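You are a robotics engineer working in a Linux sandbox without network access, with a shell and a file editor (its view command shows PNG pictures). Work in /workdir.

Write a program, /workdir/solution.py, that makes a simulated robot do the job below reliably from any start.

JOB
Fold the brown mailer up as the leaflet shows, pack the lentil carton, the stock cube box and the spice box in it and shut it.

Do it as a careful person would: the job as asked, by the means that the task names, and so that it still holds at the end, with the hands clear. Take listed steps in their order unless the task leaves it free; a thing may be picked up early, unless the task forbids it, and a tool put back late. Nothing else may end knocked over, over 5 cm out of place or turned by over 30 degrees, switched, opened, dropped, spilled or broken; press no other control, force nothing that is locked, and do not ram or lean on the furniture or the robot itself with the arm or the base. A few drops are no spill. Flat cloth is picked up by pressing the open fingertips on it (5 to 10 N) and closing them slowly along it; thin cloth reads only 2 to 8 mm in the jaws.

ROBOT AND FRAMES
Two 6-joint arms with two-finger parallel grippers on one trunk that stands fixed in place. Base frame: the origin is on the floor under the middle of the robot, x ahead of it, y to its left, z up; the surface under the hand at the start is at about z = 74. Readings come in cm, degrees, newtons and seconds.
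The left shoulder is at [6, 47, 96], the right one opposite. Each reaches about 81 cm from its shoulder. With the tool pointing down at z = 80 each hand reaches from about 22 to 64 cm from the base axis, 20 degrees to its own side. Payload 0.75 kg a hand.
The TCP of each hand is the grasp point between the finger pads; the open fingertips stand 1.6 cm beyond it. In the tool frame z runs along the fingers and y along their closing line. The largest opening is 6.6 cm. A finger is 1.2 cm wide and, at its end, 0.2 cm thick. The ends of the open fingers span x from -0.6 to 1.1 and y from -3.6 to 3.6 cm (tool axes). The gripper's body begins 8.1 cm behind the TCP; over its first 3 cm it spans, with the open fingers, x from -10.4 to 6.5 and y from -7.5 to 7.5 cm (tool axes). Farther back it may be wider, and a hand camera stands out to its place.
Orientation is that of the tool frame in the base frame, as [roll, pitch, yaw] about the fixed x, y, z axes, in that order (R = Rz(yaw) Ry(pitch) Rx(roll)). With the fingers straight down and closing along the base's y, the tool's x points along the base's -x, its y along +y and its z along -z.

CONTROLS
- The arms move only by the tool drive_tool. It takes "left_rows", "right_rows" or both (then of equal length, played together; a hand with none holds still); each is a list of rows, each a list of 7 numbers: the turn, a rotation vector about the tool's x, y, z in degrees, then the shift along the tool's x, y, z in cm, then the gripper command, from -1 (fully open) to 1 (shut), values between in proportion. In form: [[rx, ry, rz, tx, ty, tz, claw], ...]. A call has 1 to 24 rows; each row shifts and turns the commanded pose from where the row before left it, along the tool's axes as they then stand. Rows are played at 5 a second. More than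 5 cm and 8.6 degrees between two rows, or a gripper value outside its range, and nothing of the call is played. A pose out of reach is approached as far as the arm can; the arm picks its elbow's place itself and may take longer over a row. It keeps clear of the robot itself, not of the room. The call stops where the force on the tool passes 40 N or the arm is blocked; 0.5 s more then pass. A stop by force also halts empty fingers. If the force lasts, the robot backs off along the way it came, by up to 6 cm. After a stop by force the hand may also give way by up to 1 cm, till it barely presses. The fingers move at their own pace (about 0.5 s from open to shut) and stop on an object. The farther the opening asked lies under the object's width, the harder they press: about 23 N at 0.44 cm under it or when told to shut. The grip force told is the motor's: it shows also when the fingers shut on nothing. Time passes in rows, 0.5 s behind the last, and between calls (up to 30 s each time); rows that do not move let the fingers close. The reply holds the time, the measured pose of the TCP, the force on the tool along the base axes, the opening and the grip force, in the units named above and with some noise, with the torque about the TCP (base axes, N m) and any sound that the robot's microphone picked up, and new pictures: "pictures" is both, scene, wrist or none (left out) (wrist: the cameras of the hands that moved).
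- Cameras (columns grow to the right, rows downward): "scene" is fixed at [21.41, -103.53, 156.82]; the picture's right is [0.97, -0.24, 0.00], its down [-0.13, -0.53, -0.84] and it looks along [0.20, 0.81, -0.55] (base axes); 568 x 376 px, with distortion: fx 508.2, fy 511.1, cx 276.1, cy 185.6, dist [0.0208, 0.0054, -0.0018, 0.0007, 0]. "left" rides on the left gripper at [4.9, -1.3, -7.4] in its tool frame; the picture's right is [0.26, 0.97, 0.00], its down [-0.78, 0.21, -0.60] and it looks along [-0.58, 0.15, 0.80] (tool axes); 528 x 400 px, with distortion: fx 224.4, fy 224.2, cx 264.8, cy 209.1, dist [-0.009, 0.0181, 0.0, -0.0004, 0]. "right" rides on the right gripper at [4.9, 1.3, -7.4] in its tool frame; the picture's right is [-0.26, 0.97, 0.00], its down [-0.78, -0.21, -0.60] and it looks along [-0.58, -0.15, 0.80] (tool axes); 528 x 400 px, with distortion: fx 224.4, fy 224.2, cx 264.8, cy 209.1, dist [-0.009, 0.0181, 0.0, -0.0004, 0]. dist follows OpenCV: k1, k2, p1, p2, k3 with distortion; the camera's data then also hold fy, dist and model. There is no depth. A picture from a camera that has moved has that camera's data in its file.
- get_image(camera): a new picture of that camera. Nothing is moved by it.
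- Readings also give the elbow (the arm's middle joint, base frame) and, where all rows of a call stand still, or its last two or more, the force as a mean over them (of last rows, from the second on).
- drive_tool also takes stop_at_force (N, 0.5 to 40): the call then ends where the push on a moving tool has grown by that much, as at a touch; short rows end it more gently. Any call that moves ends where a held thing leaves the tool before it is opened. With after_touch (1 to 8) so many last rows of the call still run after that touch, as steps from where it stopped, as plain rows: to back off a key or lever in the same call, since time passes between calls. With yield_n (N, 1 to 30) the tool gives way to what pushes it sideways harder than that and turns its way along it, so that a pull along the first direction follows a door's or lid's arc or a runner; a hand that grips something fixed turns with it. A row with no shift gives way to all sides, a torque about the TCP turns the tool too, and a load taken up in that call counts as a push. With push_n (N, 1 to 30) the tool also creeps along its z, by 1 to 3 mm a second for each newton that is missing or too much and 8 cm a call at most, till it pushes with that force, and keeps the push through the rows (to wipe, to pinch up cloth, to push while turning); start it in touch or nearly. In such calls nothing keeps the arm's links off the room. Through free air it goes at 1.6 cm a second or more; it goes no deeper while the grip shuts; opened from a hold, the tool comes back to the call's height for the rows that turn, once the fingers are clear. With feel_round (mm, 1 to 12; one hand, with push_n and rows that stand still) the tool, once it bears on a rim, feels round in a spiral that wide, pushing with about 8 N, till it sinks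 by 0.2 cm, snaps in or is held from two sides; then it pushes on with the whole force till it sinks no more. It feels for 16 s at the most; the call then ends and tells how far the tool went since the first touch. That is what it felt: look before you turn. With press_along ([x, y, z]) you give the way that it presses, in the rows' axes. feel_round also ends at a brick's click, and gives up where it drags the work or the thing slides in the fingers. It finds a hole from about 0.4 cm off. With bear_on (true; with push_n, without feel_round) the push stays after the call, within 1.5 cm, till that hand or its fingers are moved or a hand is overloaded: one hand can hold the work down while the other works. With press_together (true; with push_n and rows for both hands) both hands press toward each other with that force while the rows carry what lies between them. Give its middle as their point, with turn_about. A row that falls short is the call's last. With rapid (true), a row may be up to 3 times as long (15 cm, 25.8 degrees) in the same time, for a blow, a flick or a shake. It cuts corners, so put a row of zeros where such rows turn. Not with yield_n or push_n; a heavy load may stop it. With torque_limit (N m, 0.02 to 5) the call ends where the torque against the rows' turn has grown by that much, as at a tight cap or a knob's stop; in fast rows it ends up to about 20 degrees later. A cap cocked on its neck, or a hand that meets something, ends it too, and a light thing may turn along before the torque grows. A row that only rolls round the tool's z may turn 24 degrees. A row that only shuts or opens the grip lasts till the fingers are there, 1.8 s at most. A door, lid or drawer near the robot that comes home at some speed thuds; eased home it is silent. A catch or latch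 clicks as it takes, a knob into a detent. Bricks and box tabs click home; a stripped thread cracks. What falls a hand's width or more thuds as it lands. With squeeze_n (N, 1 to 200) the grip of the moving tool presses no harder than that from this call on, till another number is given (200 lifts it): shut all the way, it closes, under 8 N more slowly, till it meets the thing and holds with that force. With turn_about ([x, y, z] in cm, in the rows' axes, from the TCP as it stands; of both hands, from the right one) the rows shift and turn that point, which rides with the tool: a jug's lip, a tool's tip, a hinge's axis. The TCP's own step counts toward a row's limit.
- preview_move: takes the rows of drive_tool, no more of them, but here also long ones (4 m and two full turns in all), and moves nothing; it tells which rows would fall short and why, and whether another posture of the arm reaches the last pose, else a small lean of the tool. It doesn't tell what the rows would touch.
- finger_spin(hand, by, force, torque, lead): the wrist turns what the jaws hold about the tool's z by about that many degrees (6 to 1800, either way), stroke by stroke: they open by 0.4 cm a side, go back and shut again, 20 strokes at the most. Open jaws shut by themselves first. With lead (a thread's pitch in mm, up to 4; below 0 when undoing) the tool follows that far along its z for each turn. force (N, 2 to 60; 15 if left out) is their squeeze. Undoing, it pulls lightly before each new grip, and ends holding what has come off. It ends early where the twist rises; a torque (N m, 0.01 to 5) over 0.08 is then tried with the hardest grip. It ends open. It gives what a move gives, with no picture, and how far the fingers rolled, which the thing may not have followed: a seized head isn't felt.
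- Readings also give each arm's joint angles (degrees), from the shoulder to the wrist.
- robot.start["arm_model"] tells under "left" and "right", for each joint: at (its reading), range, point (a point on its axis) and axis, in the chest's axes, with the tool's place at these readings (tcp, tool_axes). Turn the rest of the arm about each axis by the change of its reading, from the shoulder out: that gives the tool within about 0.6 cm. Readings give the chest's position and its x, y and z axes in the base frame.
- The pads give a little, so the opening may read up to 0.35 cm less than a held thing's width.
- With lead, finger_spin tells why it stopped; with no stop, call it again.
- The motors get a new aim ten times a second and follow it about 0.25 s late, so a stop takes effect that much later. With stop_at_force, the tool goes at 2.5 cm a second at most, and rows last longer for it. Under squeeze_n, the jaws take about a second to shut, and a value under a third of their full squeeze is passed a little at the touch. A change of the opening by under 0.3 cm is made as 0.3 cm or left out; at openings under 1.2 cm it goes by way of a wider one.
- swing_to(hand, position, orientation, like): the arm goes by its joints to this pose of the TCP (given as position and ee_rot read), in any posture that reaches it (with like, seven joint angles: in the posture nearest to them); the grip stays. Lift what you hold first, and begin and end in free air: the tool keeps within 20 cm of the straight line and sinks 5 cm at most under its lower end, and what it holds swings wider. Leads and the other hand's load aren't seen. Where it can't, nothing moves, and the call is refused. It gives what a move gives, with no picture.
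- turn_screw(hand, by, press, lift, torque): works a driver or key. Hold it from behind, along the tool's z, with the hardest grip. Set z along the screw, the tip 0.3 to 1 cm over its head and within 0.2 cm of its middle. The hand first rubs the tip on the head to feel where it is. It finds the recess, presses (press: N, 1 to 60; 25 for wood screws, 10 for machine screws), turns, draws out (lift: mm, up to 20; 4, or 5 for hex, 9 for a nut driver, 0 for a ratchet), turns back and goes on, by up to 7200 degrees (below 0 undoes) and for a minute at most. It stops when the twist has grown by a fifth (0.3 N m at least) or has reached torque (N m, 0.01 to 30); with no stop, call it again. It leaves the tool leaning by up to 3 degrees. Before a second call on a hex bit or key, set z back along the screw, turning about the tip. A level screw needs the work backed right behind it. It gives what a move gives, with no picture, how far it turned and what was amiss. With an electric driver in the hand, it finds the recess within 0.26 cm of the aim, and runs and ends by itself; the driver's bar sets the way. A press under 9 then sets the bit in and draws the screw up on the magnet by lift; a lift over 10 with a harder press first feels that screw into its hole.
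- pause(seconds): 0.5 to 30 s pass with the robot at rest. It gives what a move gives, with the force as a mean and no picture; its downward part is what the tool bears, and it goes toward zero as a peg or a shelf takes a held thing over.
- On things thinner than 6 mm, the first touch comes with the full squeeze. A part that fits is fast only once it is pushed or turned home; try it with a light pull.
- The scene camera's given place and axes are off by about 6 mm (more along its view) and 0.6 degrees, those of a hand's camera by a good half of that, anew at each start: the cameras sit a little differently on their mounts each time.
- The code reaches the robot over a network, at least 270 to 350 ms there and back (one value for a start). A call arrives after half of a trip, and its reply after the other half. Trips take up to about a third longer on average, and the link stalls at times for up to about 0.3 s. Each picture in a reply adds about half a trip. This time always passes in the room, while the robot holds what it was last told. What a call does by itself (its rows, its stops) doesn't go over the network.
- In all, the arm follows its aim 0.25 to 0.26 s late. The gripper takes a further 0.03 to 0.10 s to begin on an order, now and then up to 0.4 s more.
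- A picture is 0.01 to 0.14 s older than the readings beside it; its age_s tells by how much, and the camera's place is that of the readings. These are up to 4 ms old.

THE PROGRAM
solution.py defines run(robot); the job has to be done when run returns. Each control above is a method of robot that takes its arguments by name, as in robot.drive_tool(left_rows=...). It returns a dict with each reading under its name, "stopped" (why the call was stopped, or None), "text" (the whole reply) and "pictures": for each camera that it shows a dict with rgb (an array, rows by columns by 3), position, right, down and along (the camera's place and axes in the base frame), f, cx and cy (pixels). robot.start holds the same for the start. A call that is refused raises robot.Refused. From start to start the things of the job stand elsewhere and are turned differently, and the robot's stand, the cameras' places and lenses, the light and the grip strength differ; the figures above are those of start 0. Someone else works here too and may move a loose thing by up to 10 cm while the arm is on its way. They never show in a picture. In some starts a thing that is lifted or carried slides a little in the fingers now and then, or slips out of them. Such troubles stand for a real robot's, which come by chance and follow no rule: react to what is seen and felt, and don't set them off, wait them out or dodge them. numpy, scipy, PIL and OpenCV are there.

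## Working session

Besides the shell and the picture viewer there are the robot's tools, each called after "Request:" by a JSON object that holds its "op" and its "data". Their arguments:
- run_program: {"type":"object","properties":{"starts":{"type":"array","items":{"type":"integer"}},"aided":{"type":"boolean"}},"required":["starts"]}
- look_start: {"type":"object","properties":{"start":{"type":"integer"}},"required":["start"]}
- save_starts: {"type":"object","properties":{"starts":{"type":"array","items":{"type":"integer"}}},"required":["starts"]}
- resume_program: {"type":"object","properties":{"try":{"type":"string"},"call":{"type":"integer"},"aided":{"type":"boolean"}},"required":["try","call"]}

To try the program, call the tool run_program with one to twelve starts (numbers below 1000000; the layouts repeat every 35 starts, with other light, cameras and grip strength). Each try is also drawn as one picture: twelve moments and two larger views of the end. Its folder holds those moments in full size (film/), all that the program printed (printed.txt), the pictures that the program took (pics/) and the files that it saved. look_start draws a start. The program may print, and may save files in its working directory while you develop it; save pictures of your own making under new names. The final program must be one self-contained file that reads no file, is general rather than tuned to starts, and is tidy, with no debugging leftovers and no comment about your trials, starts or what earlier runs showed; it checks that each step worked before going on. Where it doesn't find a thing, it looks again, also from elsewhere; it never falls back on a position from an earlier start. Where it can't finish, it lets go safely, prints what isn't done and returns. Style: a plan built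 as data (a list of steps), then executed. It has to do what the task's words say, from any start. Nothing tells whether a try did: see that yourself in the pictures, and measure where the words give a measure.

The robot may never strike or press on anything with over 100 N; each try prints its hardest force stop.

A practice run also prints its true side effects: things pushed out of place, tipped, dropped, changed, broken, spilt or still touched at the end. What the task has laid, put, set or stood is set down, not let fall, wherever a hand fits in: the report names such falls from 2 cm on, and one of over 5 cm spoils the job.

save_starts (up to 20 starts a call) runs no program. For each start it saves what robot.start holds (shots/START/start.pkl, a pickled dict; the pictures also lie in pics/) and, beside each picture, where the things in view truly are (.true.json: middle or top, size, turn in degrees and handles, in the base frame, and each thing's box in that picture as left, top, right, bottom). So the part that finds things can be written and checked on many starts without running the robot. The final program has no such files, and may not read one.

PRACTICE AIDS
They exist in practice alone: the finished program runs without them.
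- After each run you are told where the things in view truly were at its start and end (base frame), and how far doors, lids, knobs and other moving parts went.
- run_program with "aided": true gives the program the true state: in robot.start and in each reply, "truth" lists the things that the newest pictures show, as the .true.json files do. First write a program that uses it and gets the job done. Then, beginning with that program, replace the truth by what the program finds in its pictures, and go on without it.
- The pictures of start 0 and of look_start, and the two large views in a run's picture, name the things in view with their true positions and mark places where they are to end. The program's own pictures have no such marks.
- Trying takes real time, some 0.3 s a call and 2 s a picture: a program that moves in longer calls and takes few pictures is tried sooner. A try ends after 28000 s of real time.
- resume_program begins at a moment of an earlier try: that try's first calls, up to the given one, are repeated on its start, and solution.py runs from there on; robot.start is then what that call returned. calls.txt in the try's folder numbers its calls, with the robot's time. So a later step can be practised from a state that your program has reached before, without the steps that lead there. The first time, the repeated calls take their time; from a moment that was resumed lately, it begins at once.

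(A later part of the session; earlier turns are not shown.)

```bash
cd /workdir && cat src/j_fold.py
```

```text
# ---------------------------------------------------------------- folding
#
# Folded card springs back by about two fifths, so each crease is bent well past the angle it is to keep.

def on_panel(name, point, **angles):
    """Where a point of the right half of the flat blank is, with the creases bent so."""
    return panel_frames({key.replace("_", " "): angle for key, angle in angles.items()})[name].out(point)


def let_set(cell, seconds):
    """Keeps a crease bent for a while, so that it takes its set."""
    cell.take(cell.robot.pause(seconds=seconds))


def press_floor(hand, spot, axes, opening, force):
    """Holds the mailer down with the fingertips on its floor."""
    hand.go(hand.at((spot[0], -12, 10), axes, opening), hand.at((*spot, 8), axes), hand.at((*spot, 1.1), axes),
            settle=0.15)
    hand.go(hand.at((*spot, 0.45), axes, pace=0.3), hand.at((*spot, 0.45), axes, push=-force * Z))


def lift_off(hand, *then):
    hand.go(hand.here(), hand.here(1.5 * Z), *then)


def leave_floor(hand):
    lift_off(hand, hand.here(8 * Z), hand.here((0, -14, 12)))


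def over_rim(hand, height, lean=37, **more):
    """A goal for the shut fingers with their lowest corner over the middle of the hand's own side wall."""
    return hand.at((-3, -9.6 + 0.5 * cosd(lean), RIM + 0.5 * sind(lean) + height), (90, lean, 0), 0, **more)


def press_rim(hand, force, lean=37):
    """The way onto the rim of the side wall, ending with that push."""
    return [over_rim(hand, 2.7, lean), over_rim(hand, 1, lean), over_rim(hand, -0.1, lean, pace=0.3),
            over_rim(hand, -0.1, lean, push=-force * Z)]


def leave_rim(hand):
    return [hand.here(), hand.here(1.5 * Z, pace=0.5), hand.here((-2, -10, 7))]


def drag_blank(cell, place):
    """Slides the blank there under the fingertips of both hands, which keep clear of its cuts and of a raised lid."""
    start, target = cell.box, on_table(*place)

    def touch(hand, z, **more):
        if cell.angles.get("back", 0) > 20:
            return hand.at((-2.5, -11.5, z), (90, 7, 0), 5, **more)
        near_robot = start.out(hand.mirror @ (2.5, -12.3, 0))[0] < 28.5
        return hand.at((8.8, -8, z) if near_robot else (2.5, -12.3, z), (90, 20, 0), 3, **more)

    def path(*heights, frame=start, **more):
        return lambda hand: [touch(hand, z, frame=frame, **more) for z in heights]

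    def drag(hand):
        first, last = (path(0.45, frame=frame, pace=0.6, push=-6 * Z)(hand)[0] for frame in (start, target))
        way = last.tip.p - first.tip.p
        return [first, last._replace(push=last.push + 2 * way / max(0.8, np.linalg.norm(way)))]
    both(cell, path(7, 4, 1), settle=0.15)
    both(cell, path(0.45, pace=0.3))
    both(cell, drag)
    cell.box = target
    both(cell, path(0.45, 4, 11, frame=target))


def lift_edge(cell, name, x, y, rock):
    """Presses the card with one fingertip, hooks its edge with the other and rocks back, to bend the edge up."""
    hand, span = cell.hands[name], 6.2

    def outer(inward, z, lean, **more):
        return hand.at((x, y + inward, z), (90, lean, 90), span, finger=-Y, **more)

    def inner(inward, z, lean, opening=span, **more):
        return hand.at((x, y + inward + span, z), (90, lean, 90), span, finger=Y, **more)._replace(opening=opening)

    hand.swing(outer(-0.9, 12, 2))
    hand.go(outer(-0.9, 6, 2), outer(-0.9, 1, 1), inner(-0.9, 0.9, 0), settle=0.15)
    hand.go(inner(-0.9, 0.3, 0, pace=0.3), inner(-0.9, 0.3, 0, push=-9 * Z))
    card = hand.fingertip(Y)[2]
    hand.go(inner(-0.9, card + 0.2, 0, pace=0.3), outer(-0.9, card - 0.1, 5, pace=0.3),
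            outer(-0.9, card - 0.3, 5, push=-9 * Z))
    table = hand.fingertip(-Y)[2]
    tilt = np.clip(np.degrees((card - table) / span) + 0.4, 0.5, 5)
    z, press = card + 0.08, 2 * Y - 24 * Z
    hand.go(outer(-0.9, table + 0.05, tilt + 1.5, push=-Z))
    for ease in (0.05, 0.13, 0.21, 0.29, 0.37):
        hand.go(outer(0.2, table + ease, tilt + 1.5, pace=0.25, push=-Z))
        if hand.fingertip(-Y)[1] > y - 0.1:
            break
    hand.go(inner(0.2, z, tilt, pace=0.2, push=-Z), inner(0.2, z, tilt, push=-24 * Z), inner(0.2, z, tilt, push=press))
    hand.go(inner(0.2, z, tilt, 0, push=press), squeeze_n=7.5)
    if hand.arm.width > span - 0.7:
        hand.go(inner(0.2, z, -4, 0, pace=2, push=press), inner(0.2, z + 0.1, -rock, 0, pace=2, push=press - 3 * Z))
    opening = min(WIDEST, hand.arm.width + 0.6)
    hand.go(hand.here(opening=opening), hand.here(0.5 * Z, opening, 0.5), squeeze_n=200)
    hand.go(hand.here((0, -0.6, 1.5), WIDEST, 0.5), inner(-0.5, 7, 0, WIDEST), inner(-0.5, 12, 0, WIDEST))


def raise_wall(cell, name, wall, skew, hold):
    """Takes a wall by its lifted ear and swings it over, while the other hand holds the floor down."""
    hand, s, top = cell.hands[name], 1 if wall == "back" else -1, 158
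    ear = f"right {wall} ear"

    def grip(angle):
        slant = np.interp(angle, (10, 60), (skew, 28))
        bend = np.interp(angle, (0, 10, 85, 100, 160), (50, 50, 0, -3, -42))
        held = Frame((s * 8.9, -10.4, CARD / 2), tool_axes((-s * sind(slant), cosd(slant), 0), (-s, 0, 0)))
        return panel_frames({wall: angle, ear: bend})[ear] @ held

    def swung(angle, peak=0, opening=0, pace=1.2):
        bending = max(0, angle - max(0, 0.55 * (max(angle, peak) - 12))) / 7.2
        inward = np.interp(angle, (0, 20, 70, 90, 120, 160), (0, 4, 6, 10, 12, 4))
        push = bending * vec(-s * sind(angle), 0, cosd(angle)) - inward * vec(s * cosd(angle), 0, sind(angle))
        return hand.at(grip(angle).p, grip(angle).R, opening, pace, push)

    def under(y, z, opening=4, pace=2.5):
        return hand.at((s * 8.9, y, z), grip(0).R, opening, pace, finger=-Z)

    press_floor(hand.other, *hold, 22)
    hand.go(hand.at((0, -26, 16), (60, 0, 0)))
    hand.swing(hand.at((s * 6, -21, 14), grip(0).R), wrist=-1)
    hand.go(under(-16.6, 6), under(-16.6, 1.5), under(-16, 0.8, pace=0.4), settle=0.15)
    hand.go(under(-11, 0.8, pace=0.7), under(-10.8, 0.9, 3, 0.1), under(-10.6, 0.9, 2, 0.1), under(-10.4, 0.9, 1, 0.1),
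            swung(0, opening=1, pace=0.3), settle=0.2)
    hand.go(swung(0), squeeze_n=200)
    if hand.arm.width < 0.08:
        raise Failed(f"the {wall} ear is not between the fingers")
    hand.go(*map(swung, np.linspace(9, 98, 10)), carrying=True)
    lift_off(hand.other, hand.other.at((-2 - s, -7, 7), (80, 25, 0)), hand.other.at((-4, -24, 11), (90, 15, 0)))
    hand.go(*map(swung, np.linspace(104, top, 10)), carrying=True)
    let_set(cell, 15)
    hand.go(*[swung(angle, top, pace=1.5) for angle in np.linspace(top, 85, 8)[1:]], swung(85)._replace(push=0 * Z))
    hand.go(hand.here(opening=3))
    hand.go(hand.here(back=9), hand.here((0, -4, 4), back=9))


def fold_ears(cell, name):
    """Sweeps this side's ears in with the shut fingers."""
    hand, first, top = cell.hands[name], -20, 166
    press_floor(hand.other, (-1.5, -4), (90, 20, 0), 3.6, 14)
    for wall, s, headings in (("back", 1, (100, 88, 72, 64)), ("front", -1, (85, 90, 102, 114))):
        ear = f"right {wall} ear"

        def behind(angle, gap=0.3, out=4.0, pace=2.5):
            spot = panel_frames({wall: cell.angles[wall], ear: angle})[ear].out((s * 8.5, -9.5 - out, -gap))
            axes = (np.interp(angle, (0, 90, 140, 170), headings), np.interp(angle, (0, 90), (42, 54)), 0)
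            return hand.at(spot, axes, 0, pace)
        if cell.angles.get(f"{name} {wall} ear", 0) < 55:
            start = behind(first, 1.6, 7)
            hand.go(hand.at((0, -21, 12), (90, 45, 0), 0), start._replace(tip=Frame(6 * Z) @ start.tip), start,
                    behind(first, 1.3), *[behind(angle, pace=1) for angle in np.linspace(first, top, 9)])
            let_set(cell, 3)
            hand.go(*[behind(angle, pace=1.5) for angle in np.linspace(top, 60, 5)],
                    behind(55, 1.5), hand.at((s * 3, -17, 9), (90, 45, 0)))
    hand.go(hand.at((0, -21, 12), (90, 45, 0)))
    leave_floor(hand.other)


def square_walls(cell):
    """Pushes the front and back walls upright, where the ears' friction on the floor keeps them."""
    hand = cell.hands["left"]
    press_floor(hand.other, (-1.8, -4.5), (90, 18, -90), 0, 16)
    axes = (75, 45, 0)
    hand.go(hand.at((-9, -16, 12), axes, 0), hand.at((-10, -8, 8), axes), hand.at((-9, -7.5, 4.5), axes),
            hand.at((-5.9, -7.5, 4.5), axes, pace=0.5), hand.at((-8, -7.5, 4.5), axes, pace=0.3),
            hand.at((-9, -16, 10), axes))
    axes = (100, 50, 0)
    hand.go(hand.at((12, -19, 11), axes), hand.at((12, -11.5, 11), axes), hand.at((5.6, -11.5, 11), axes, pace=0.5),
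            hand.at((9.5, -11.5, 11), axes, pace=0.3), hand.at((10, -19, 11), axes), hand.at((-1, -22, 13), (90, 45, 0)))
    leave_floor(hand.other)


def roll_side(cell, name):
    """Lifts the side, rolls it over the ears and presses its tabs into the floor."""
    hand, holder, x = cell.hands[name], cell.hands[name].other, -3.3
    rim_stands = cell.angles.get(holder.name + " outer", 0) > 80

    def scoop(y, z, pace=2.5):
        return hand.at((0, y, z), (90, 55, 90), 5, pace, finger=-Z)

    def raised(outer, inner):
        return scoop(*on_panel("right inner", (0, -19.92, -0.1), right_outer=outer, right_top=inner,
                               right_inner=inner)[1:], pace=1)

    def lead(y, z, opening, pace=2.5, lean=55, push=(0, 0, 0)):
        axes = rot_y(-np.interp(lean, (28, 48), (13, 0))) @ posture(90, lean, 90)
        return hand.at((x, y, z), axes, opening, pace, push, finger=Y)

    def astride(y, z, lean=0):
        return lead(y, z, (y + 10) / cosd(lean), 1, lean)

    if rim_stands:
        holder.go(*press_rim(holder, 22))
    else:
        press_floor(holder, (-1.8, -4.5), (90, 18, -90), 0, 16)
    hand.swing(hand.at((-1, -22, 14), (90, 45, 90)))
    if cell.angles.get(name + " outer", 0) < 38:
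        hand.go(scoop(-23.5, 7), scoop(-23.5, 1.8), scoop(-23, 0.75, 0.4), settle=0.15)
        hand.go(scoop(-20, 0.75, 0.6), raised(10, 12), raised(22, 12), raised(40, 12), raised(64, 16), raised(40, 11),
                scoop(-22, 5.5), scoop(-23, 7))
        hand.go(lead(-23, 6.5, 0), lead(-19, 6, 0), lead(-14.5, 7, 0, 1), lead(-11.5, 7.6, 0, 0.8),
                lead(-10.6, 7.8, 1.5, 0.8))
        hand.go(lead(-9.4, 7.9, 2.5, 0.5), lead(-8.4, 7.7, 3, 0.5))
    else:
        hand.go(lead(-17, 7.9, 5.5), lead(-13, 7.9, 5.5, 1), lead(-9.5, 8.6, 5, 0.6), lead(-7.2, 8.2, 5, 0.4))
    hand.go(lead(-7.3, 6.8, 3.9, 0.4, 46), lead(-7.3, 5.4, 3.9, 0.3, 46, -8 * Z))
    let_set(cell, 5)
    if rim_stands and holder.fingertip(Y)[2] < RIM - 0.6:
        raise Failed("the box has slid from under the holding hand")
    if hand.fingertip(Y)[2] > 5.9:
        raise Failed(f"the {name} side does not fold in")
    hand.go(*[astride(*spot) for spot in ((-7.3, 5.1, 46), (-7, 4.8, 40), (-6.5, 4.4, 30), (-6, 3.9, 20),
                                          (-5.7, 3.3, 10), (-5.6, 2.7))])
    let_set(cell, 3)
    clicks = cell.clicks
    hand.go(*[astride(*spot) for spot in ((-5.8, 2.1), (-6.1, 1.5), (-6.5, 1.1), (-6.9, 1), (-7.3, 1), (-7.7, 1.2),
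                                          (-8.1, 1.4), (-8.5, 1.7))])
    for _ in range(4):
        hand.go(lead(-8.5, 2, 1.9, 0.3, 0))
        hand.go(hand.here(opening=0), squeeze_n=12)
        if hand.arm.width > 1.2:
            hand.go(astride(-7.7, 2), astride(-7.7, 1)._replace(pace=0.3), squeeze_n=200)
            hand.go(lead(-8.5, 1, 1.5, 0.3, 0), lead(-9.5, 1, 0, 0.2, 0))
            let_set(cell, 2)
            continue
        hand.go(hand.here(-0.7 * Z, 0, 0.15, -15 * Z))
        hand.go(hand.here())
        hand.go(hand.here(opening=1.5), squeeze_n=200)
        if cell.clicks >= clicks + 2:
            break
    hand.go(hand.here(opening=2.5), hand.here(7.5 * Z, pace=1.5))
    hand.go(hand.at((-3.5, -16, 11), (90, 35, 90)), hand.at((-3.5, -18, 13), (90, 35, 0)))
    if rim_stands:
        holder.go(*leave_rim(holder))
    else:
        leave_floor(holder)


def seat_sides(cell):
    both(cell, lambda hand: press_rim(hand, 15))
    both(cell, leave_rim)


def slide_box(cell, place):
    """Slides the open box there with the fingertips on its rims, or on the side that still lies flat."""
    def contact(hand, height, pace=2.5, push=0):
        if cell.angles.get(hand.name + " outer", 0) > 80:
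            return over_rim(hand, height - 0.2, pace=pace, push=-push * Z)
        return hand.at((-3, -13, 0.4 + height), (90, 30, 0), 0, pace, -push * Z)
    if near(cell.box, on_table(*place), 1, 2.5):
        return
    both(cell, lambda hand: [contact(hand, 4), contact(hand, 1.2)], settle=0.2)
    both(cell, lambda hand: [contact(hand, 0, 0.3), contact(hand, 0, push=4)])
    cell.box = on_table(*place)
    both(cell, lambda hand: [contact(hand, 0, 0.8, 4)])
    both(cell, leave_rim)


FLAP_REST = 60


def bend_flap(cell):
    """Takes the tuck flap by its faces and creases it toward the inside."""
    hand, top = cell.hands["right"], 116
    held = Frame((26.18, -4.6, CARD / 2), tool_axes((-cosd(63), sind(63), 0), (sind(63), cosd(63), 0)))

    def bent(lid, flap, opening=0, back=0, **more):
        pose = panel_frames({"back": 90, "lid": lid, "flap": flap})["flap"] @ held @ Frame(-back * Z)
        return hand.at(pose.p, pose.R, opening, **more)

    lid, flap = cell.angles["back"] + cell.angles.get("lid", 0) - 90, cell.angles.get("flap", 0)
    hand.other.go(*press_rim(hand.other, 12))
    hand.swing(bent(lid, flap, back=8))
    hand.go(bent(lid, flap, 5, back=8), bent(lid, flap, 5))
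    hand.go(bent(lid, flap))
    if hand.arm.width < 0.08:
        raise Failed("the flap is not between the fingers")
    hand.go(*[bent(min(angle / 3, 3), angle, pace=1.5, push=1.2 * X) for angle in np.linspace(flap, top, 9)[1:]])
    let_set(cell, 2)
    if hand.arm.width < 0.08:
        raise Failed("the flap has slid out of the fingers")
    cell.angles["flap"] = cell.locked["flap"] = FLAP_REST
    cell.felt.add("flap")
    hand.go(*[bent(2, angle, pace=1.5) for angle in np.linspace(top, 62, 5)[1:]])
    hand.go(bent(2, 62, 3))
    hand.go(bent(2, 62, 3, back=6), hand.here((-3, -8, 0), back=6))
    hand.other.go(*leave_rim(hand.other))


def fold_wing(cell, name):
    """Sweeps a wing of the lid in, while the other hand holds the box down by the goods in it."""
    hand, holder, top = cell.hands[name], cell.hands[name].other, 165
    lid = cell.angles["back"] + cell.angles["lid"] - 90

    def behind(angle, gap=0.3, out=3.4, load=1.0, pace=2.5):
        force = load * np.interp(angle, (60, 120), (17, 12)) / out
        wing = panel_frames({"back": 90, "lid": lid + 1.83 * force * cosd(angle), "right wing": angle})["right wing"]
        axes = (np.interp(angle, (0, 90, 140, 170), (105, 88, 72, 62)), 54, 0)
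        return hand.at(wing.out((16.1, -8.72 - out, -gap)), axes, 0, pace, force * wing.R[:, 2])

    def on_goods(z, **more):
        return holder.at((-0.3, -0.7, z), (0, 19, 180), **more)

    way = [holder.at((-7, -14, 13), (30, 25, 180), 0), holder.at((-4, -2, 9), PACKING), on_goods(4)]
    holder.swing(way[0])
    holder.go(*way, on_goods(2.8), settle=0.15)
    holder.go(on_goods(2.25, pace=0.3), on_goods(2.25, push=-22 * Z))
    first = min(30, cell.angles.get(name + " wing", 0))
    hand.swing(hand.at((2, -22, 15), (100, 54, 0)))
    hand.go(hand.at((4, -21, 13), (100, 54, 0), 0), behind(0, 2.2, 7.4, 0), behind(0, 2, load=0),
            behind(first, load=0, pace=1), *[behind(angle, pace=0.6) for angle in np.linspace(first + 10, top, 10)])
    let_set(cell, 3)
    if hand.shortfall < 1.4:
        cell.felt.add(name + " wing")
    hand.go(*[behind(angle, load=max(0, (angle - 95) / (top - 95)), pace=1.5) for angle in np.linspace(top, 80, 5)],
            behind(70, 1.5, load=0), hand.at((0, -18, 12), (90, 45, 0)), hand.at((-3, -22, 14), (90, 30, 0)))
    lift_off(holder, *reversed(way), holder.at((-8, -19, 15), (30, 25, 180)))


LID_Y, LID_LEAN = -1.0, 58


def tuck_flap(hand, lid):
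    """Pinches the flap toward the lid and brings the lid down till the flap's edge is inside the front wall."""
    def pinch(lid, flap, on_flap=3.0, on_lid=3.0, gap=0.0, off=0.0, push=(0, 0), pace=2.5):
        frames = panel_frames({"back": 90, "lid": lid, "flap": flap})
        a = frames["flap"].out((23.18 + on_flap, LID_Y, -CARD / 2 - off))
        b = frames["lid"].out((23.18 - on_lid, LID_Y, -CARD / 2 - gap))
        axes = rot_y(-np.degrees(np.arctan2(b[2] - a[2], b[0] - a[0]))) @ posture(90, LID_LEAN, 180)
        return hand.at((a + b) / 2 + 0.5 * axes[:, 0], axes, min(WIDEST, np.linalg.norm(b - a)), pace,
                       frames["lid"].R @ (-push[0], 0, push[1]))

    def bend(flap, on_lid, gap):
        force = 0.072 * max(0, flap - FLAP_REST)
        return pinch(lid + force * (11.48 * cosd(flap) + 4.3) / 1.8, flap, 4.3, on_lid, gap,
                     push=(force * sind(flap), force * cosd(flap)), pace=0.7)

    start, would_slide = pinch(lid, FLAP_REST, 4.3, 0, 1.2, 1), lid > 20
    if would_slide:
        hand.other.go(*press_rim(hand.other, 10, 60))
    hand.go(start._replace(tip=Frame(3 * Z) @ start.tip), start)
    hand.go(bend(FLAP_REST, 0.3, 1.2), bend(75, 1, 1.3), bend(88, 1.8, 1.3), bend(100, 2.4, 1), bend(114, 3, 0.4))
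    hand.go(*[pinch(angle, 114, push=(np.interp(angle, (28, 52), (3, 1.5)), 1.35), pace=0.9)
              for angle in (*np.arange(lid + 8, 48, 9), 52)])
    if would_slide:
        hand.other.go(*leave_rim(hand.other))
    for flap in (122, 131, 140):
        hand.go(*[pinch(angle, flap, push=(1.5, 1.8), pace=0.5) for angle in (54, 58, 63, 68, 72)])
        if hand.shortfall < 0.65:
            return
        hand.go(pinch(55, flap, push=(1.5, 1.8), pace=0.5))
    raise Failed("the flap's edge does not go inside the front wall")


def shut_lid(cell):
    """Tucks the flap in, unless it is in already, and presses the lid home with one fingertip."""
    hand, lid = cell.hands["right"], cell.angles["back"] + cell.angles["lid"] - 90

    def on_lid(angle, opening=6, tilt=6, gap=0.15, pace=0.5, force=0):
        axes = rot_y(-tilt) @ posture(90, LID_LEAN, 180)
        spot = on_panel("lid", (20.18, LID_Y, -gap), back=90, lid=angle) + 0.5 * axes[:, 0]
        return hand.at(spot, axes, opening, pace, -force * Z, finger=X)

    cell.locked.pop("flap", None)
    hand.swing(hand.at((3, -12, 24), (90, LID_LEAN, 180)))
    if lid < 66:
        tuck_flap(hand, lid)
        let_set(cell, 3)
        hand.go(on_lid(72, 4.2, 28, force=1), on_lid(72, 5.2, 18, force=1), on_lid(73, 6, 10, force=1))
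    else:
        hand.go(on_lid(lid, gap=4, pace=2.5), on_lid(lid))
    hand.go(*[on_lid(angle, force=2) for angle in (80, 87) if angle > lid], on_lid(90, force=5))
    let_set(cell, 5)
    hand.go(on_lid(90, gap=1, pace=0.4), on_lid(90, gap=6, pace=2.5), hand.at((-3, -16, 17), (90, LID_LEAN, 180)))
```

```bash
cd /workdir && cat src/k_plan.py src/e_cell.py src/dev.py
```

```text
# ---------------------------------------------------------------- the plan

class Step(NamedTuple):
    """What to do, how to tell that it worked, and how far (cm, degrees) the mailer may lie from its place for it."""
    words: str
    action: Callable
    arguments: tuple
    check: Callable
    tries: int = 3
    slack: tuple = (4, 15)


def folded(**ranges):
    """A check that these creases stand at angles within (least, usual, most)."""
    ranges = {name.replace("_", " "): angles for name, angles in ranges.items()}

    def check(cell, extra=()):
        look(cell, {name: usual for name, (_, usual, _) in ranges.items()}, extra)
        return all(least <= cell.angles[name] <= most for name, (least, _, most) in ranges.items())
    return check


def creased(name, **ranges):
    """A check for a crease that shows badly in pictures, so that the fingers must also have felt it give."""
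    return lambda cell: folded(**ranges)(cell) and name in cell.felt


def turned_in(name):
    """A check of this side's ears, with one more picture from where the front one is not seen on edge."""
    def check(cell):
        cell.hands[name].swing(cell.hands[name].at((2, -22, 14), (100, 15, 0)))
        return folded(**{f"{name} {wall} ear": TURNED_IN for wall in ("front", "back")})(cell, [cell.picture(name)])
    return check


def placed(place, distance=1.3, angle=3):
    def check(cell):
        look(cell)
        return near(cell.box, on_table(*place), distance, angle)
    return check


def is_locked(cell):
    """Whether both sides stand; from then on the creases of the box's body are known to be square."""
    if not folded(left_outer=SQUARE, right_outer=SQUARE)(cell):
        return False
    cell.locked = {name: 90 for name in PANELS if name.endswith(("front", "back", "ear", "outer", "top", "inner"))}
    cell.angles.update(cell.locked)
    return True


def goods_steps(words, action, check, goods):
    return [Step(words.format(good.name), action, (good,), lambda cell, good=good: check(cell, good), 4) for good in goods]


FIRST_PLACE, SECOND_PLACE, THIRD_PLACE, PACKING_PLACE = (33.8, 1.5, 14), (42.2, 3.8, 1), (41.5, 10.5, 0), (38.5, 1, 0)
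CLOSE = (1.7, 6)
LIFTED, STANDING, TURNED_IN, SQUARE = (10, 16, 40), (70, 83, 100), (55, 93, 120), (80, 90, 98)

PLAN = [
    Step("find the blank", survey, (), is_surveyed),
    *goods_steps("set the {} aside", set_aside, is_aside, GOODS),
    Step("slide the blank between the hands", drag_blank, (FIRST_PLACE,), placed(FIRST_PLACE), 7),
    Step("lift the right side's edge", lift_edge, ("right", 0, -21.97, 42), folded(right_inner=LIFTED), 5, CLOSE),
    Step("lift the right front ear", lift_edge, ("right", -8.6, -15.03, 40), folded(right_front_ear=LIFTED), 5, CLOSE),
    Step("lift the left side's edge", lift_edge, ("left", 0, -21.97, 42), folded(left_inner=LIFTED), 5, CLOSE),
    Step("lift the left back ear", lift_edge, ("left", 8.6, -15.03, 37), folded(left_back_ear=LIFTED), 5, CLOSE),
    Step("raise the back wall", raise_wall, ("left", "back", 28, ((-3, 0), (70, 35, 0), 5)),
         folded(back=STANDING, lid=(-15, 0, 15), left_back_ear=(-40, 0, 40), right_back_ear=(-40, -10, 40)), 3, CLOSE),
    Step("slide the blank outward", drag_blank, (SECOND_PLACE,), placed(SECOND_PLACE), 7),
    Step("raise the front wall", raise_wall, ("right", "front", 5, ((-1.2, -1), (82, 20, 0), 3.6)),
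         folded(front=STANDING, left_front_ear=(-40, -5, 40), right_front_ear=(-40, 0, 40))),
    Step("fold the right ears in", fold_ears, ("right",), turned_in("right")),
    Step("fold the left ears in", fold_ears, ("left",), turned_in("left")),
    Step("push the walls upright", square_walls, (), folded(front=(76, 88, 98), back=SQUARE)),
    Step("roll the left side in", roll_side, ("left",), folded(left_outer=SQUARE, left_top=(50, 88, 120), left_inner=(60, 92, 130))),
    Step("slide the box to the left", slide_box, (THIRD_PLACE,), placed(THIRD_PLACE, 1.5, 4), 4),
    Step("roll the right side in", roll_side, ("right",), folded(right_outer=SQUARE, right_top=(50, 88, 120), right_inner=(60, 92, 130))),
    Step("press the sides home", seat_sides, (), is_locked),
    Step("slide the box between the hands", slide_box, (PACKING_PLACE,), placed(PACKING_PLACE), 4),
    *goods_steps("pack the {}", pack, is_packed, (LENTILS, STOCK)),
    Step("make room between them", make_gap, (), has_gap),
    *goods_steps("pack the {}", pack, is_packed, (SPICE,)),
    Step("make room for the wings", close_up, (), has_room_for_wings, 4),
    Step("crease the tuck flap", bend_flap, (), creased("flap", lid=(-15, 1, 20))),
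    Step("fold the left wing in", fold_wing, ("left",), creased("left wing", left_wing=(55, 95, 130))),
    Step("fold the right wing in", fold_wing, ("right",), creased("right wing", right_wing=(55, 95, 130))),
    Step("set the box straight", slide_box, (PACKING_PLACE,), placed(PACKING_PLACE, 1.5, 4), 4),
    Step("shut the lid", shut_lid, (), folded(lid=(85, 90, 180), flap=(75, 90, 180))),
]


def lower_load(hand):
    """Brings a good that is still in the fingers down till it rests on something."""
    good, hand.holds = hand.holds, None
    if good and hand.arm.width > good.width - 1:
        hand.go(hand.here((0.65 - hand.fingertip(Y)[2]) * Z, pace=0.5), stop_at_force=10)


def back_off(cell):
    """Lets go of everything and draws both hands back into free air, the one that holds the mailer down last."""
    for hand in sorted(cell.hands.values(), key=lambda hand: hand.name not in cell.moved):
        for move in (lambda: lower_load(hand),
                     lambda: hand.go(hand.here(opening=min(WIDEST, hand.arm.width + 1.2)), squeeze_n=200),
                     lambda: hand.go(hand.here(0.5 * Z, pace=0.5), hand.here(0.5 * Z, back=7)),
                     lambda: hand.go(hand.here((0, -4, max(0, 13 - hand.fingertip(Y)[2]))))):
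            with suppress(Failed, cell.robot.Refused):
                move()


def carry_out(cell, step, placing=None):
    """Does a step till its check passes; returns what was amiss if it never does.

    If the mailer has left its place meanwhile, the last step that placed it is done again first.
    """
    trouble = None
    for _ in range(step.tries):
        if placing and not near(cell.box, on_table(*placing.arguments[0]), *step.slack):
            carry_out(cell, placing)
        trouble = "it does not look right"
        try:
            step.action(cell, *step.arguments)
        except (Failed, cell.robot.Refused) as error:
            trouble = str(error)
            back_off(cell)
        try:
            if step.check(cell):
                return None
        except (Failed, cell.robot.Refused) as error:
            trouble = str(error)
            back_off(cell)
    return trouble


def run(robot):
    cell, placing = Cell(robot), None
    for number, step in enumerate(PLAN):
        places = step.action in (drag_blank, slide_box)
        trouble = carry_out(cell, step, None if places else placing)
        if trouble:
            print(f"Could not {step.words}: {trouble}.")
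            print("Not done: " + "; ".join(left.words for left in PLAN[number:]) + ".")
            return
        placing = step if places else placing
    print("The mailer is folded, packed and shut.")

# ---------------------------------------------------------------- moving and looking

class Stopped(Failed):
    """A move ended early."""


class Goal(NamedTuple):
    """Where the fingertips are to be, how far open, how fast they go there (cm a row) and their push (N)."""
    tip: Frame
    opening: float = None
    pace: float = 2.5
    push: np.ndarray = np.zeros(3)


class Cell:
    """The robot, with its estimates of its own errors and of where the mailer is."""

    def __init__(self, robot):
        self.robot = robot
        self.reply = robot.start
        self.arms = {hand: Arm(hand, robot.start) for hand in HANDS}
        self.hands = {hand: Hand(self, hand) for hand in HANDS}
        self.scene = given_frame(robot.start["pictures"]["scene"])
        self.box = None
        self.angles = {}
        self.locked = {}
        self.felt = set()
        self.goods = {}
        self.inside = []
        self.views = []
        self.clicks = 0
        self.moved = ()

    def take(self, reply):
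        self.clicks += "".join(re.findall("heard: .*", reply.get("text", ""))).count("click")
        if "left_position" in reply:
            self.reply = reply
            for arm in self.arms.values():
                arm.read(reply)
        return reply

    def picture(self, camera, reply=None):
        data = (reply or self.take(self.robot.get_image(camera=camera)))["pictures"][camera]
        if camera == "scene":
            return Picture(data, self.scene)
        arm = self.arms[camera]
        return Picture(data, arm.true_tool(arm.joints) @ arm.mount, camera, arm.joints)

    def planned_tip(self, hand):
        arm = self.arms[hand]
        return arm.true_tool(arm.aim) @ TIP

    def sample_paths(self, paths):
        """One (tip, opening, push) a row for each hand.

        The hands pass their n-th goals together, and wait at sharp corners, which the trailing arm would cut.
        """
        rows = {hand: [] for hand in paths}
        last = {hand: (self.planned_tip(hand), self.arms[hand].opening, self.arms[hand].push) for hand in paths}
        speeds = np.zeros((len(paths), 3))
        for index in range(max(map(len, paths.values()))):
            goals = {hand: path[min(index, len(path) - 1)] for hand, path in paths.items()}
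            count = 1
            for hand, goal in goals.items():
                tip, _, push = last[hand]
                swing = np.linalg.norm(rotvec(tip.R.T @ goal.tip.R)) / min(7.0, 2 + 3 * goal.pace)
                travel = np.linalg.norm(goal.tip.p - tip.p) / goal.pace
                count = max(count, int(np.ceil(max(travel, swing, np.linalg.norm(goal.push - push) / 3) - 1e-6)))
            before, speeds = speeds, np.array([goal.tip.p - last[hand][0].p for hand, goal in goals.items()]) / count
            jolt = np.minimum(np.linalg.norm(speeds - before, axis=1), 1.4 * np.linalg.norm(before, axis=1)).max()
            for hand, goal in goals.items():
                tip, opening, push = last[hand]
                rows[hand] += [last[hand]] * int(jolt / 1.3)
                last[hand] = (goal.tip, opening if goal.opening is None else goal.opening, goal.push)
                rows[hand] += [(tip.toward(goal.tip, share), last[hand][1], push + share * (goal.push - push))
                               for share in np.arange(1, count + 1) / count]
        return rows

    def play(self, commands, carrying=False, **options):
        """Sends the hands through these commanded (frame, opening) pairs.

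        Card may slide out of the fingers on the way; the move then goes on from where it stopped.
        """
        while any(commands.values()):
            rows = {hand + "_rows": [self.arms[hand].row_to(*command) for command in frames[:24]]
                    for hand, frames in commands.items()}
            reply = self.take(self.robot.drive_tool(pictures="none", **rows, **options))
            played = 24
            if reply["stopped"] or "out of reach" in reply["text"]:
                slid = re.search(r"row (\d+).*held thing left", reply["stopped"] or "")
                if carrying or not slid:
                    self.forget_aims()
                    raise Stopped(reply["stopped"] or "a pose was out of reach")
                played, count = int(slid.group(1)) - 1, max(map(len, commands.values()))
                for hand, arm in self.arms.items():
                    moved = hand in commands
                    commands.setdefault(hand, [(arm.command, arm.opening)] * count)
                    arm.command = arm.command_for(arm.joints, 0, np.zeros(3)) if moved else read_frame(reply, hand)
            commands = {hand: frames[played:] for hand, frames in commands.items()}

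    def move(self, settle=0, **given):
        """Moves through a list of goals for each hand named, leading each joint by its friction."""
        paths = {hand: given.pop(hand) for hand in HANDS if hand in given}
        commands, ends, self.moved = {}, {}, tuple(paths)
        for hand, rows in self.sample_paths(paths).items():
            arm, commands[hand] = self.arms[hand], []
            joints, lag = arm.aim, arm.lag
            for tip, opening, push in rows:
                new, miss = arm.joints_for(tip, joints)
                if miss > 0.5:
                    raise Failed(f"the {hand} hand cannot reach {np.round(tip.p, 1)}")
                joints, lag = new, arm.lead(lag, joints, new)
                commands[hand].append((arm.command_for(joints, lag, push), opening))
            ends[hand] = (joints, lag, push)
        for hand, end in ends.items():
            self.arms[hand].aim, self.arms[hand].lag, self.arms[hand].push = end
        self.play(commands, **given)
        if settle:
            self.settle(paths, settle)

    def swing(self, hand, tip, wrist=1):
        """Goes there by the joints, which also tells exactly what pose the arm is commanded to."""
        arm = self.arms[hand]
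        joints = arm.posture_for(tip, wrist)
        if joints is None:
            raise Failed(f"the {hand} hand cannot reach {np.round(tip.p, 1)}")
        lag = arm.lead(0, arm.joints, joints)
        command = arm.command_for(joints, lag, np.zeros(3))
        reply = self.take(self.robot.swing_to(hand=hand, position=command.p.tolist(),
                                              orientation=roll_pitch_yaw(command.R),
                                              like=np.insert(joints, 2, 0).tolist()))
        arm.command, arm.aim, arm.lag, arm.push = command, joints, lag, np.zeros(3)
        if reply["stopped"]:
            self.forget_aims()
            raise Stopped(reply["stopped"])

    def forget_aims(self):
        """After a stop both arms are told to stay where they are."""
        for hand, arm in self.arms.items():
            arm.command, arm.aim = read_frame(self.reply, hand), arm.joints
            arm.lag, arm.push = np.zeros(6), np.zeros(3)

    def settle(self, hands, tolerance):
        """Pushes the joints that friction has left short of their aim."""
        for _ in range(5):
            commands = {}
            for hand in hands:
                arm = self.arms[hand]
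                if self.hands[hand].shortfall > tolerance:
                    short, friction = arm.aim - arm.joints, arm.friction(arm.aim)
                    leading = np.sign(short) * arm.lag > 0.6 * friction
                    pushed = np.where(leading, arm.lag + short, 0.85 * np.sign(short) * friction)
                    arm.lag = np.clip(np.where(abs(short) > 0.04, pushed, arm.lag), -friction - 1, friction + 1)
                    commands[hand] = [(arm.command_for(arm.aim, arm.lag, arm.push), arm.opening)]
            if not commands:
                return
            self.play(commands)


def tool_axes(pointing, camera_side):
    """The tool's axes with the fingers pointing that way and the hand camera toward that side."""
    z = unit(pointing)
    y = unit(np.cross(z, camera_side))
    return np.array([np.cross(y, z), y, z]).T


def posture(heading, lean=0.0, roll=0.0):
    """Fingers leaning by `lean` toward `heading` with the camera behind them, then rolled about themselves."""
    return rot_z(heading) @ rot_y(-lean) @ np.diag([-1.0, 1, -1]) @ rot_z(roll)


MIRROR = np.diag([1.0, -1, 1])


class Hand:
    """One hand at the mailer.  Poses are written for the right hand and mirrored for the left."""

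    def __init__(self, cell, name):
        self.cell, self.name, self.arm = cell, name, cell.arms[name]
        self.mirror = np.eye(3) if name == "right" else MIRROR
        self.holds = None

    @property
    def other(self):
        return self.cell.hands["left" if self.name == "right" else "right"]

    def at(self, p, axes, opening=None, pace=2.5, push=(0, 0, 0), finger=None, frame=None):
        """A goal in the mailer's frame for the point between the tips, or for the tip that lies toward `finger`."""
        frame = frame or self.cell.box
        R = axes if np.ndim(axes) == 2 else posture(*axes)
        if finger is not None:
            p = p - np.sign(R[:, 1] @ finger) * R[:, 1] * opening / 2
        tip = Frame(self.mirror @ p, self.mirror @ R @ self.mirror)
        return Goal(frame @ tip, opening, pace, frame.R @ self.mirror @ push)

    def here(self, shift=(0, 0, 0), opening=None, pace=2.5, push=(0, 0, 0), back=0.0):
        """A goal next to the present aim: shifted in the mailer's axes, and drawn back along the fingers."""
        tip, axes = self.cell.planned_tip(self.name), self.cell.box.R @ self.mirror
        return Goal(Frame(tip.p + axes @ shift - back * tip.R[:, 2], tip.R), opening, pace, axes @ push)

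    def fingertip(self, finger):
        """Where in the mailer's frame the tip is that lies toward `finger`."""
        tip = self.cell.box.inverse() @ self.arm.tip
        side = np.sign(tip.R[:, 1] @ self.mirror @ finger)
        return self.mirror @ tip.out(side * Y * self.arm.width / 2)

    @property
    def is_over_box(self):
        return (abs(self.cell.box.into(self.arm.tip.p)) < (8, 13, 14)).all()

    @property
    def shortfall(self):
        return np.linalg.norm(self.arm.tip.p - self.cell.planned_tip(self.name).p)

    def go(self, *goals, **options):
        self.cell.move(**{self.name: goals}, **options)

    def swing(self, goal, wrist=1):
        self.cell.swing(self.name, goal.tip, wrist)


def both(cell, path, **options):
    """Moves both hands along the same path, mirrored."""
    cell.move(**{name: path(hand) for name, hand in cell.hands.items()}, **options)


# ================= dev harness
import pickle, traceback, base64, zlib, io
np.set_printoptions(linewidth=200, suppress=True, precision=1)
LOG = []; LINES = []; STATE = None; FIRST = 0; LAST = 99; HOOK = None; PRECHECK = ()
LONG = {'front wall':'front','back wall':'back','lid':'lid','tuck flap':'flap'}; SHORT = {'front':'F','back':'B','lid':'lid','flap':'flap'}
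for _h in HANDS:
    for _a,_b,_c in (('front ear','fe','front ear'),('back ear','be','back ear'),('outer wall','o','outer'),('wall top','t','top'),('inner wall','i','inner'),('lid wing','w','wing')):
        SHORT[_h+' '+_c]=_h[0].upper()+_b; LONG[_h+' '+_a]=_h+' '+_c
def note(*a): LINES.append(' '.join(map(str,a)))
class Counted:
    def __init__(s,robot,n): s.r,s.n,s.start,s.Refused,s.T,s.tag=robot,n,robot.start,robot.Refused,{},''
    def __getattr__(s,k):
        f=getattr(s.r,k)
        def g(**a):
            try: r=f(**a)
            except s.Refused as e: s.n+=1; note('    refused',k,str(e)[:150]); raise
            s.n+=1; i=r['text'].find('heard:')
            if i>=0: note('    #',s.n,r['text'][i:i+60].split('\n')[0])
            if r.get('stopped'): note('    #',s.n,'STOP',r['stopped'][:62],[f.name+':'+str(f.lineno) for f in traceback.extract_stack()[-7:-1] if f.name not in('go','move','play','both','counted')][-1:])
            s.T.update(truth_of(r))
            return r
        return g
def truth_of(reply): return {t['name']:t for t in reply.get('truth',[])}
def true_box(T):
    m=T.get('brown mailer')
    if not m: return None
    ys=[m['yaw']+90]
    for k,off in (('front wall',-90),('back wall',90),('left outer wall',0),('right outer wall',180)):
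        t=T.get('brown mailer '+k)
        if t and 'axis' in t: ys.append((np.degrees(np.arctan2(t['axis'][1],t['axis'][0]))+off-ys[0]+180)%360-180+ys[0])
    return on_table(*m['centre'][:2],np.mean(ys))
def true_angles(T): return {v:T['brown mailer '+k]['now'] for k,v in LONG.items() if 'brown mailer '+k in T}
_picture=Cell.picture
def picture(cell,camera,reply=None):
    r=reply or cell.take(cell.robot.get_image(camera=camera)); pic=_picture(cell,camera,r); d=dict(r['pictures'][camera])
    d['rgb']=cv2.imencode('.png',np.asarray(d['rgb'],np.uint8))[1]
    LOG.append(dict(n=cell.robot.n,tag=cell.robot.tag,by=traceback.extract_stack()[-2].name,cam=camera,data=d,frame=(pic.frame.p,pic.frame.R),box=cell.box and (cell.box.p,cell.box.R),truth=truth_of(r),angles=dict(cell.angles),
        gauge=(cell.gauge.p,cell.gauge.R) if hasattr(cell,'gauge') else None,tips={h:(a.tip.p,a.tip.R,a.width) for h,a in cell.arms.items()}))
    return pic
Cell.picture=picture
_look,_fine,_fit_good,_calibrate=look,fine_fit,fit_good,calibrate
SHARES=[]
def fine_fit(*a):
    r=_fine(*a); SHARES.append(round(float(r[2]),2)); return r
def calibrate(cell):
    cell.sizes=_calibrate(cell)
def look(cell,expected=None,extra=()):
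    cell.robot.T={}; SHARES.clear(); n=len(LOG)-len(extra)
    try: return _look(cell,expected,extra)
    finally:
        for l in LOG[n:]: l['expected']=expected or {}; l['result']=(cell.box.p,cell.box.R,dict(cell.angles))
        T=cell.robot.T; b=true_box(T); A=true_angles(T); s=f'  look {cell.box.p[:2]} {cell.box.yaw:.1f} q{SHARES}'
        if b is not None:
            if not hasattr(cell,'gauge') or cell.robot.tag.startswith('0'): cell.gauge=cell.box@b.inverse(); s+=f' gauge {cell.gauge.out(b.p)[:2]-b.p[:2]} {cell.gauge.yaw:.1f} {cell.sizes.round().astype(int)}'
            e=(cell.gauge@b).inverse()@cell.box; s+=f' err {e.p[:2]} {e.yaw:.1f}'+(f" TILT {T['brown mailer']['tilt']}" if T['brown mailer']['tilt'] else '')
        for n in SHORT:
            est=cell.angles.get(n,0)
            if n in (expected or {}) or abs(A.get(n,est)-est)>5: s+=f" {SHORT[n]}={est:.0f}"+(f"/{A[n]:.0f}" if n in A else '')
        note(s)
def fit_good(cell,picture,good,guess):
    p,share=_fit_good(cell,picture,good,guess); t=LOG[-1]['truth'].get(good.name); s=f'  {good.name[:5]} {(picture.hand or "scene")[0]} {p.p[:2]} {p.yaw:.0f} s{share:.2f}'
    if p.p[2]>TABLE+0.1: q=cell.box.inverse()@p; s+=f' in {q.p[:2]} {q.yaw:.0f}'
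    if t and hasattr(cell,'gauge'): e=(cell.gauge@on_table(*t['centre'][:2],t['yaw']+90)).inverse()@p; s+=f" err {e.p[:2]} {(e.yaw+90)%180-90:.0f}"+(f" TILT {t['tilt']} z{t['centre'][2]}" if t['tilt'] else '')
    note(s); return p,share
def show(cell,tag,cams=('scene',)):
    cell.robot.T={}; old,cell.robot.tag=cell.robot.tag,tag
    for c in cams: cell.picture(c)
    T=cell.robot.T; b=true_box(T); cell.robot.tag=old
    note(f'   [{tag}]',*((f'{(cell.box.inverse()@cell.gauge@b).p[:2]} {(cell.box.inverse()@cell.gauge@b).yaw:.1f} t{T["brown mailer"]["tilt"]}',) if b is not None else ()),*[f'{SHORT[n]}={a:.0f}' for n,a in true_angles(T).items() if abs(a-cell.angles.get(n,0))>3],
      '|',*[f"{h[0]} {cell.box.into(a.tip.p)} e{cell.box.R.T@(a.tip.p-cell.planned_tip(h).p)} w{a.width} F{a.force.round(0)}" for h,a in cell.arms.items() if a.tip.p[2]<86 or h in cams])
def checkpoint(cell,name):
    d={k:v for k,v in cell.__dict__.items() if k not in('robot','reply','hands','goods','inside')}; d['goods']={g.name:p for g,p in cell.goods.items()}
    class P(pickle.Pickler):
        def persistent_id(s,o):
            if isinstance(o,(Frame,Arm)): return (type(o).__name__,o.__dict__)
    with open(f'state_{name}.pkl','wb') as f: P(f).dump((cell.robot.n,name,d))
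def restore(robot,blob):
    global FIRST
    class U(pickle.Unpickler):
        def persistent_load(s,p):
            o=object.__new__(globals()[p[0]]); o.__dict__.update(p[1]); return o
    n,FIRST,d=U(io.BytesIO(zlib.decompress(base64.b64decode(blob)))).load()
    cell=object.__new__(Cell); cell.locked={}; cell.felt=set(); cell.inside=[]; cell.__dict__.update(d); cell.robot=Counted(robot,n); cell.reply=robot.start; cell.take(robot.start)
    cell.hands={h:Hand(cell,h) for h in HANDS}; cell.goods={g:d['goods'][g.name] for g in GOODS if g.name in d['goods']}
    return cell
_look_inside=look_inside
def look_inside(cell,goods):
    cell.robot.T={}; SHARES.clear()
    n=len(LINES)
    try: return _look_inside(cell,goods)
    finally:
        b=true_box(cell.robot.T); LOG[-1]['result']=(cell.box.p,cell.box.R,dict(cell.angles)); s=''
        fits=[l for l in LINES[n:] if re.match(r'  \w{5} r ',l)]; LINES[n:]=[l for l in LINES[n:] if l not in fits]+[max(fits[i:i+3],key=lambda l:float(re.search(r' s(\S+)',l[8:])[1])) for i in range(0,len(fits),3)]
        if b is not None: e=(cell.gauge@b).inverse()@cell.box; s=f'err {e.p[:2]} {e.yaw:.1f}'
        note(f'  inside q{SHARES} {s}',*[f'{g.name[:2]} {corners_in_box(cell,g)[:,1].min():.1f}..{corners_in_box(cell,g)[:,1].max():.1f}' for g in goods])
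_back_off=back_off
def back_off(cell):
    import sys; note('  FAILED:',str(sys.exc_info()[1])[:100]); show(cell,'fail',('scene',*HANDS)); _back_off(cell)
_move=Cell.move; TRACE=set()
MOVES=[]
def move(cell,**k):
    hs=[h for h in HANDS if h in k]
    if 'split' in TRACE and len(hs)==1 and len(k[hs[0]])>1 and any(f.name in TRACE for f in traceback.extract_stack()):
        for g in k[hs[0]]: move(cell,**{**k,hs[0]:[g]})
        return
    try: _move(cell,**k)
    finally:
        if cell.box is not None: MOVES.append(f"#{cell.robot.n} "+' '.join(f'{f.name}:{f.lineno}' for f in [f for f in traceback.extract_stack() if f.name not in('go','move','both')][-1:])+' '+' '.join(f"{h[0]} {cell.box.into(a.tip.p)} e{cell.box.R.T@(a.tip.p-cell.planned_tip(h).p)} r{np.linalg.norm(rotvec(a.tip.R.T@cell.planned_tip(h).R)):.0f} w{a.width} F{(cell.box.R.T@a.force).round(0)}" for h,a in cell.arms.items() if h in k or a.push.any()))
    f=[f for f in traceback.extract_stack() if f.name in TRACE]
    if f: show(cell,f'{f[-1].name[:4]}{f[-1].lineno}',('scene',*[h for h in HANDS if h in k and 'cams' in TRACE]))
Cell.move=move
def run(robot):
    cell=restore(robot,STATE) if STATE else Cell(Counted(robot,0)); result='done'
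    try:
        if HOOK: HOOK(cell)
        for number,step in enumerate(PLAN):
            if not FIRST<=number<=LAST: continue
            checkpoint(cell,number); cell.robot.tag=f'{number}'; note(f'{number} {step.words} #{cell.robot.n}')
            if number in PRECHECK:
                keep=cell.box,dict(cell.angles); n=len(LINES); ok=step.check(cell); cell.box,cell.angles=keep; LINES[n:]=['  PRE %s '%ok+l for l in LINES[n:]]
            def counted(cell,*a,f=step.action): note('  try'); return f(cell,*a)
            places=step.action in (drag_blank,slide_box); placing=[p for p in PLAN[:number] if p.action in (drag_blank,slide_box)]
            trouble=carry_out(cell,step._replace(action=counted),placing[-1] if placing and not places else None)
            if trouble: result=f'FAILED at {number} {step.words}: {trouble}'; break
        else: checkpoint(cell,LAST+1); note(f'end #{cell.robot.n}')
    except Exception: result='CRASH '+traceback.format_exc()[-900:]
    print(result); note(result)
    pickle.dump(LOG,open('log.pkl','wb')); open('moves.txt','w').write('\n'.join(MOVES)+'\n'); open('dev.txt','w').write('\n'.join(LINES)+'\n')
```

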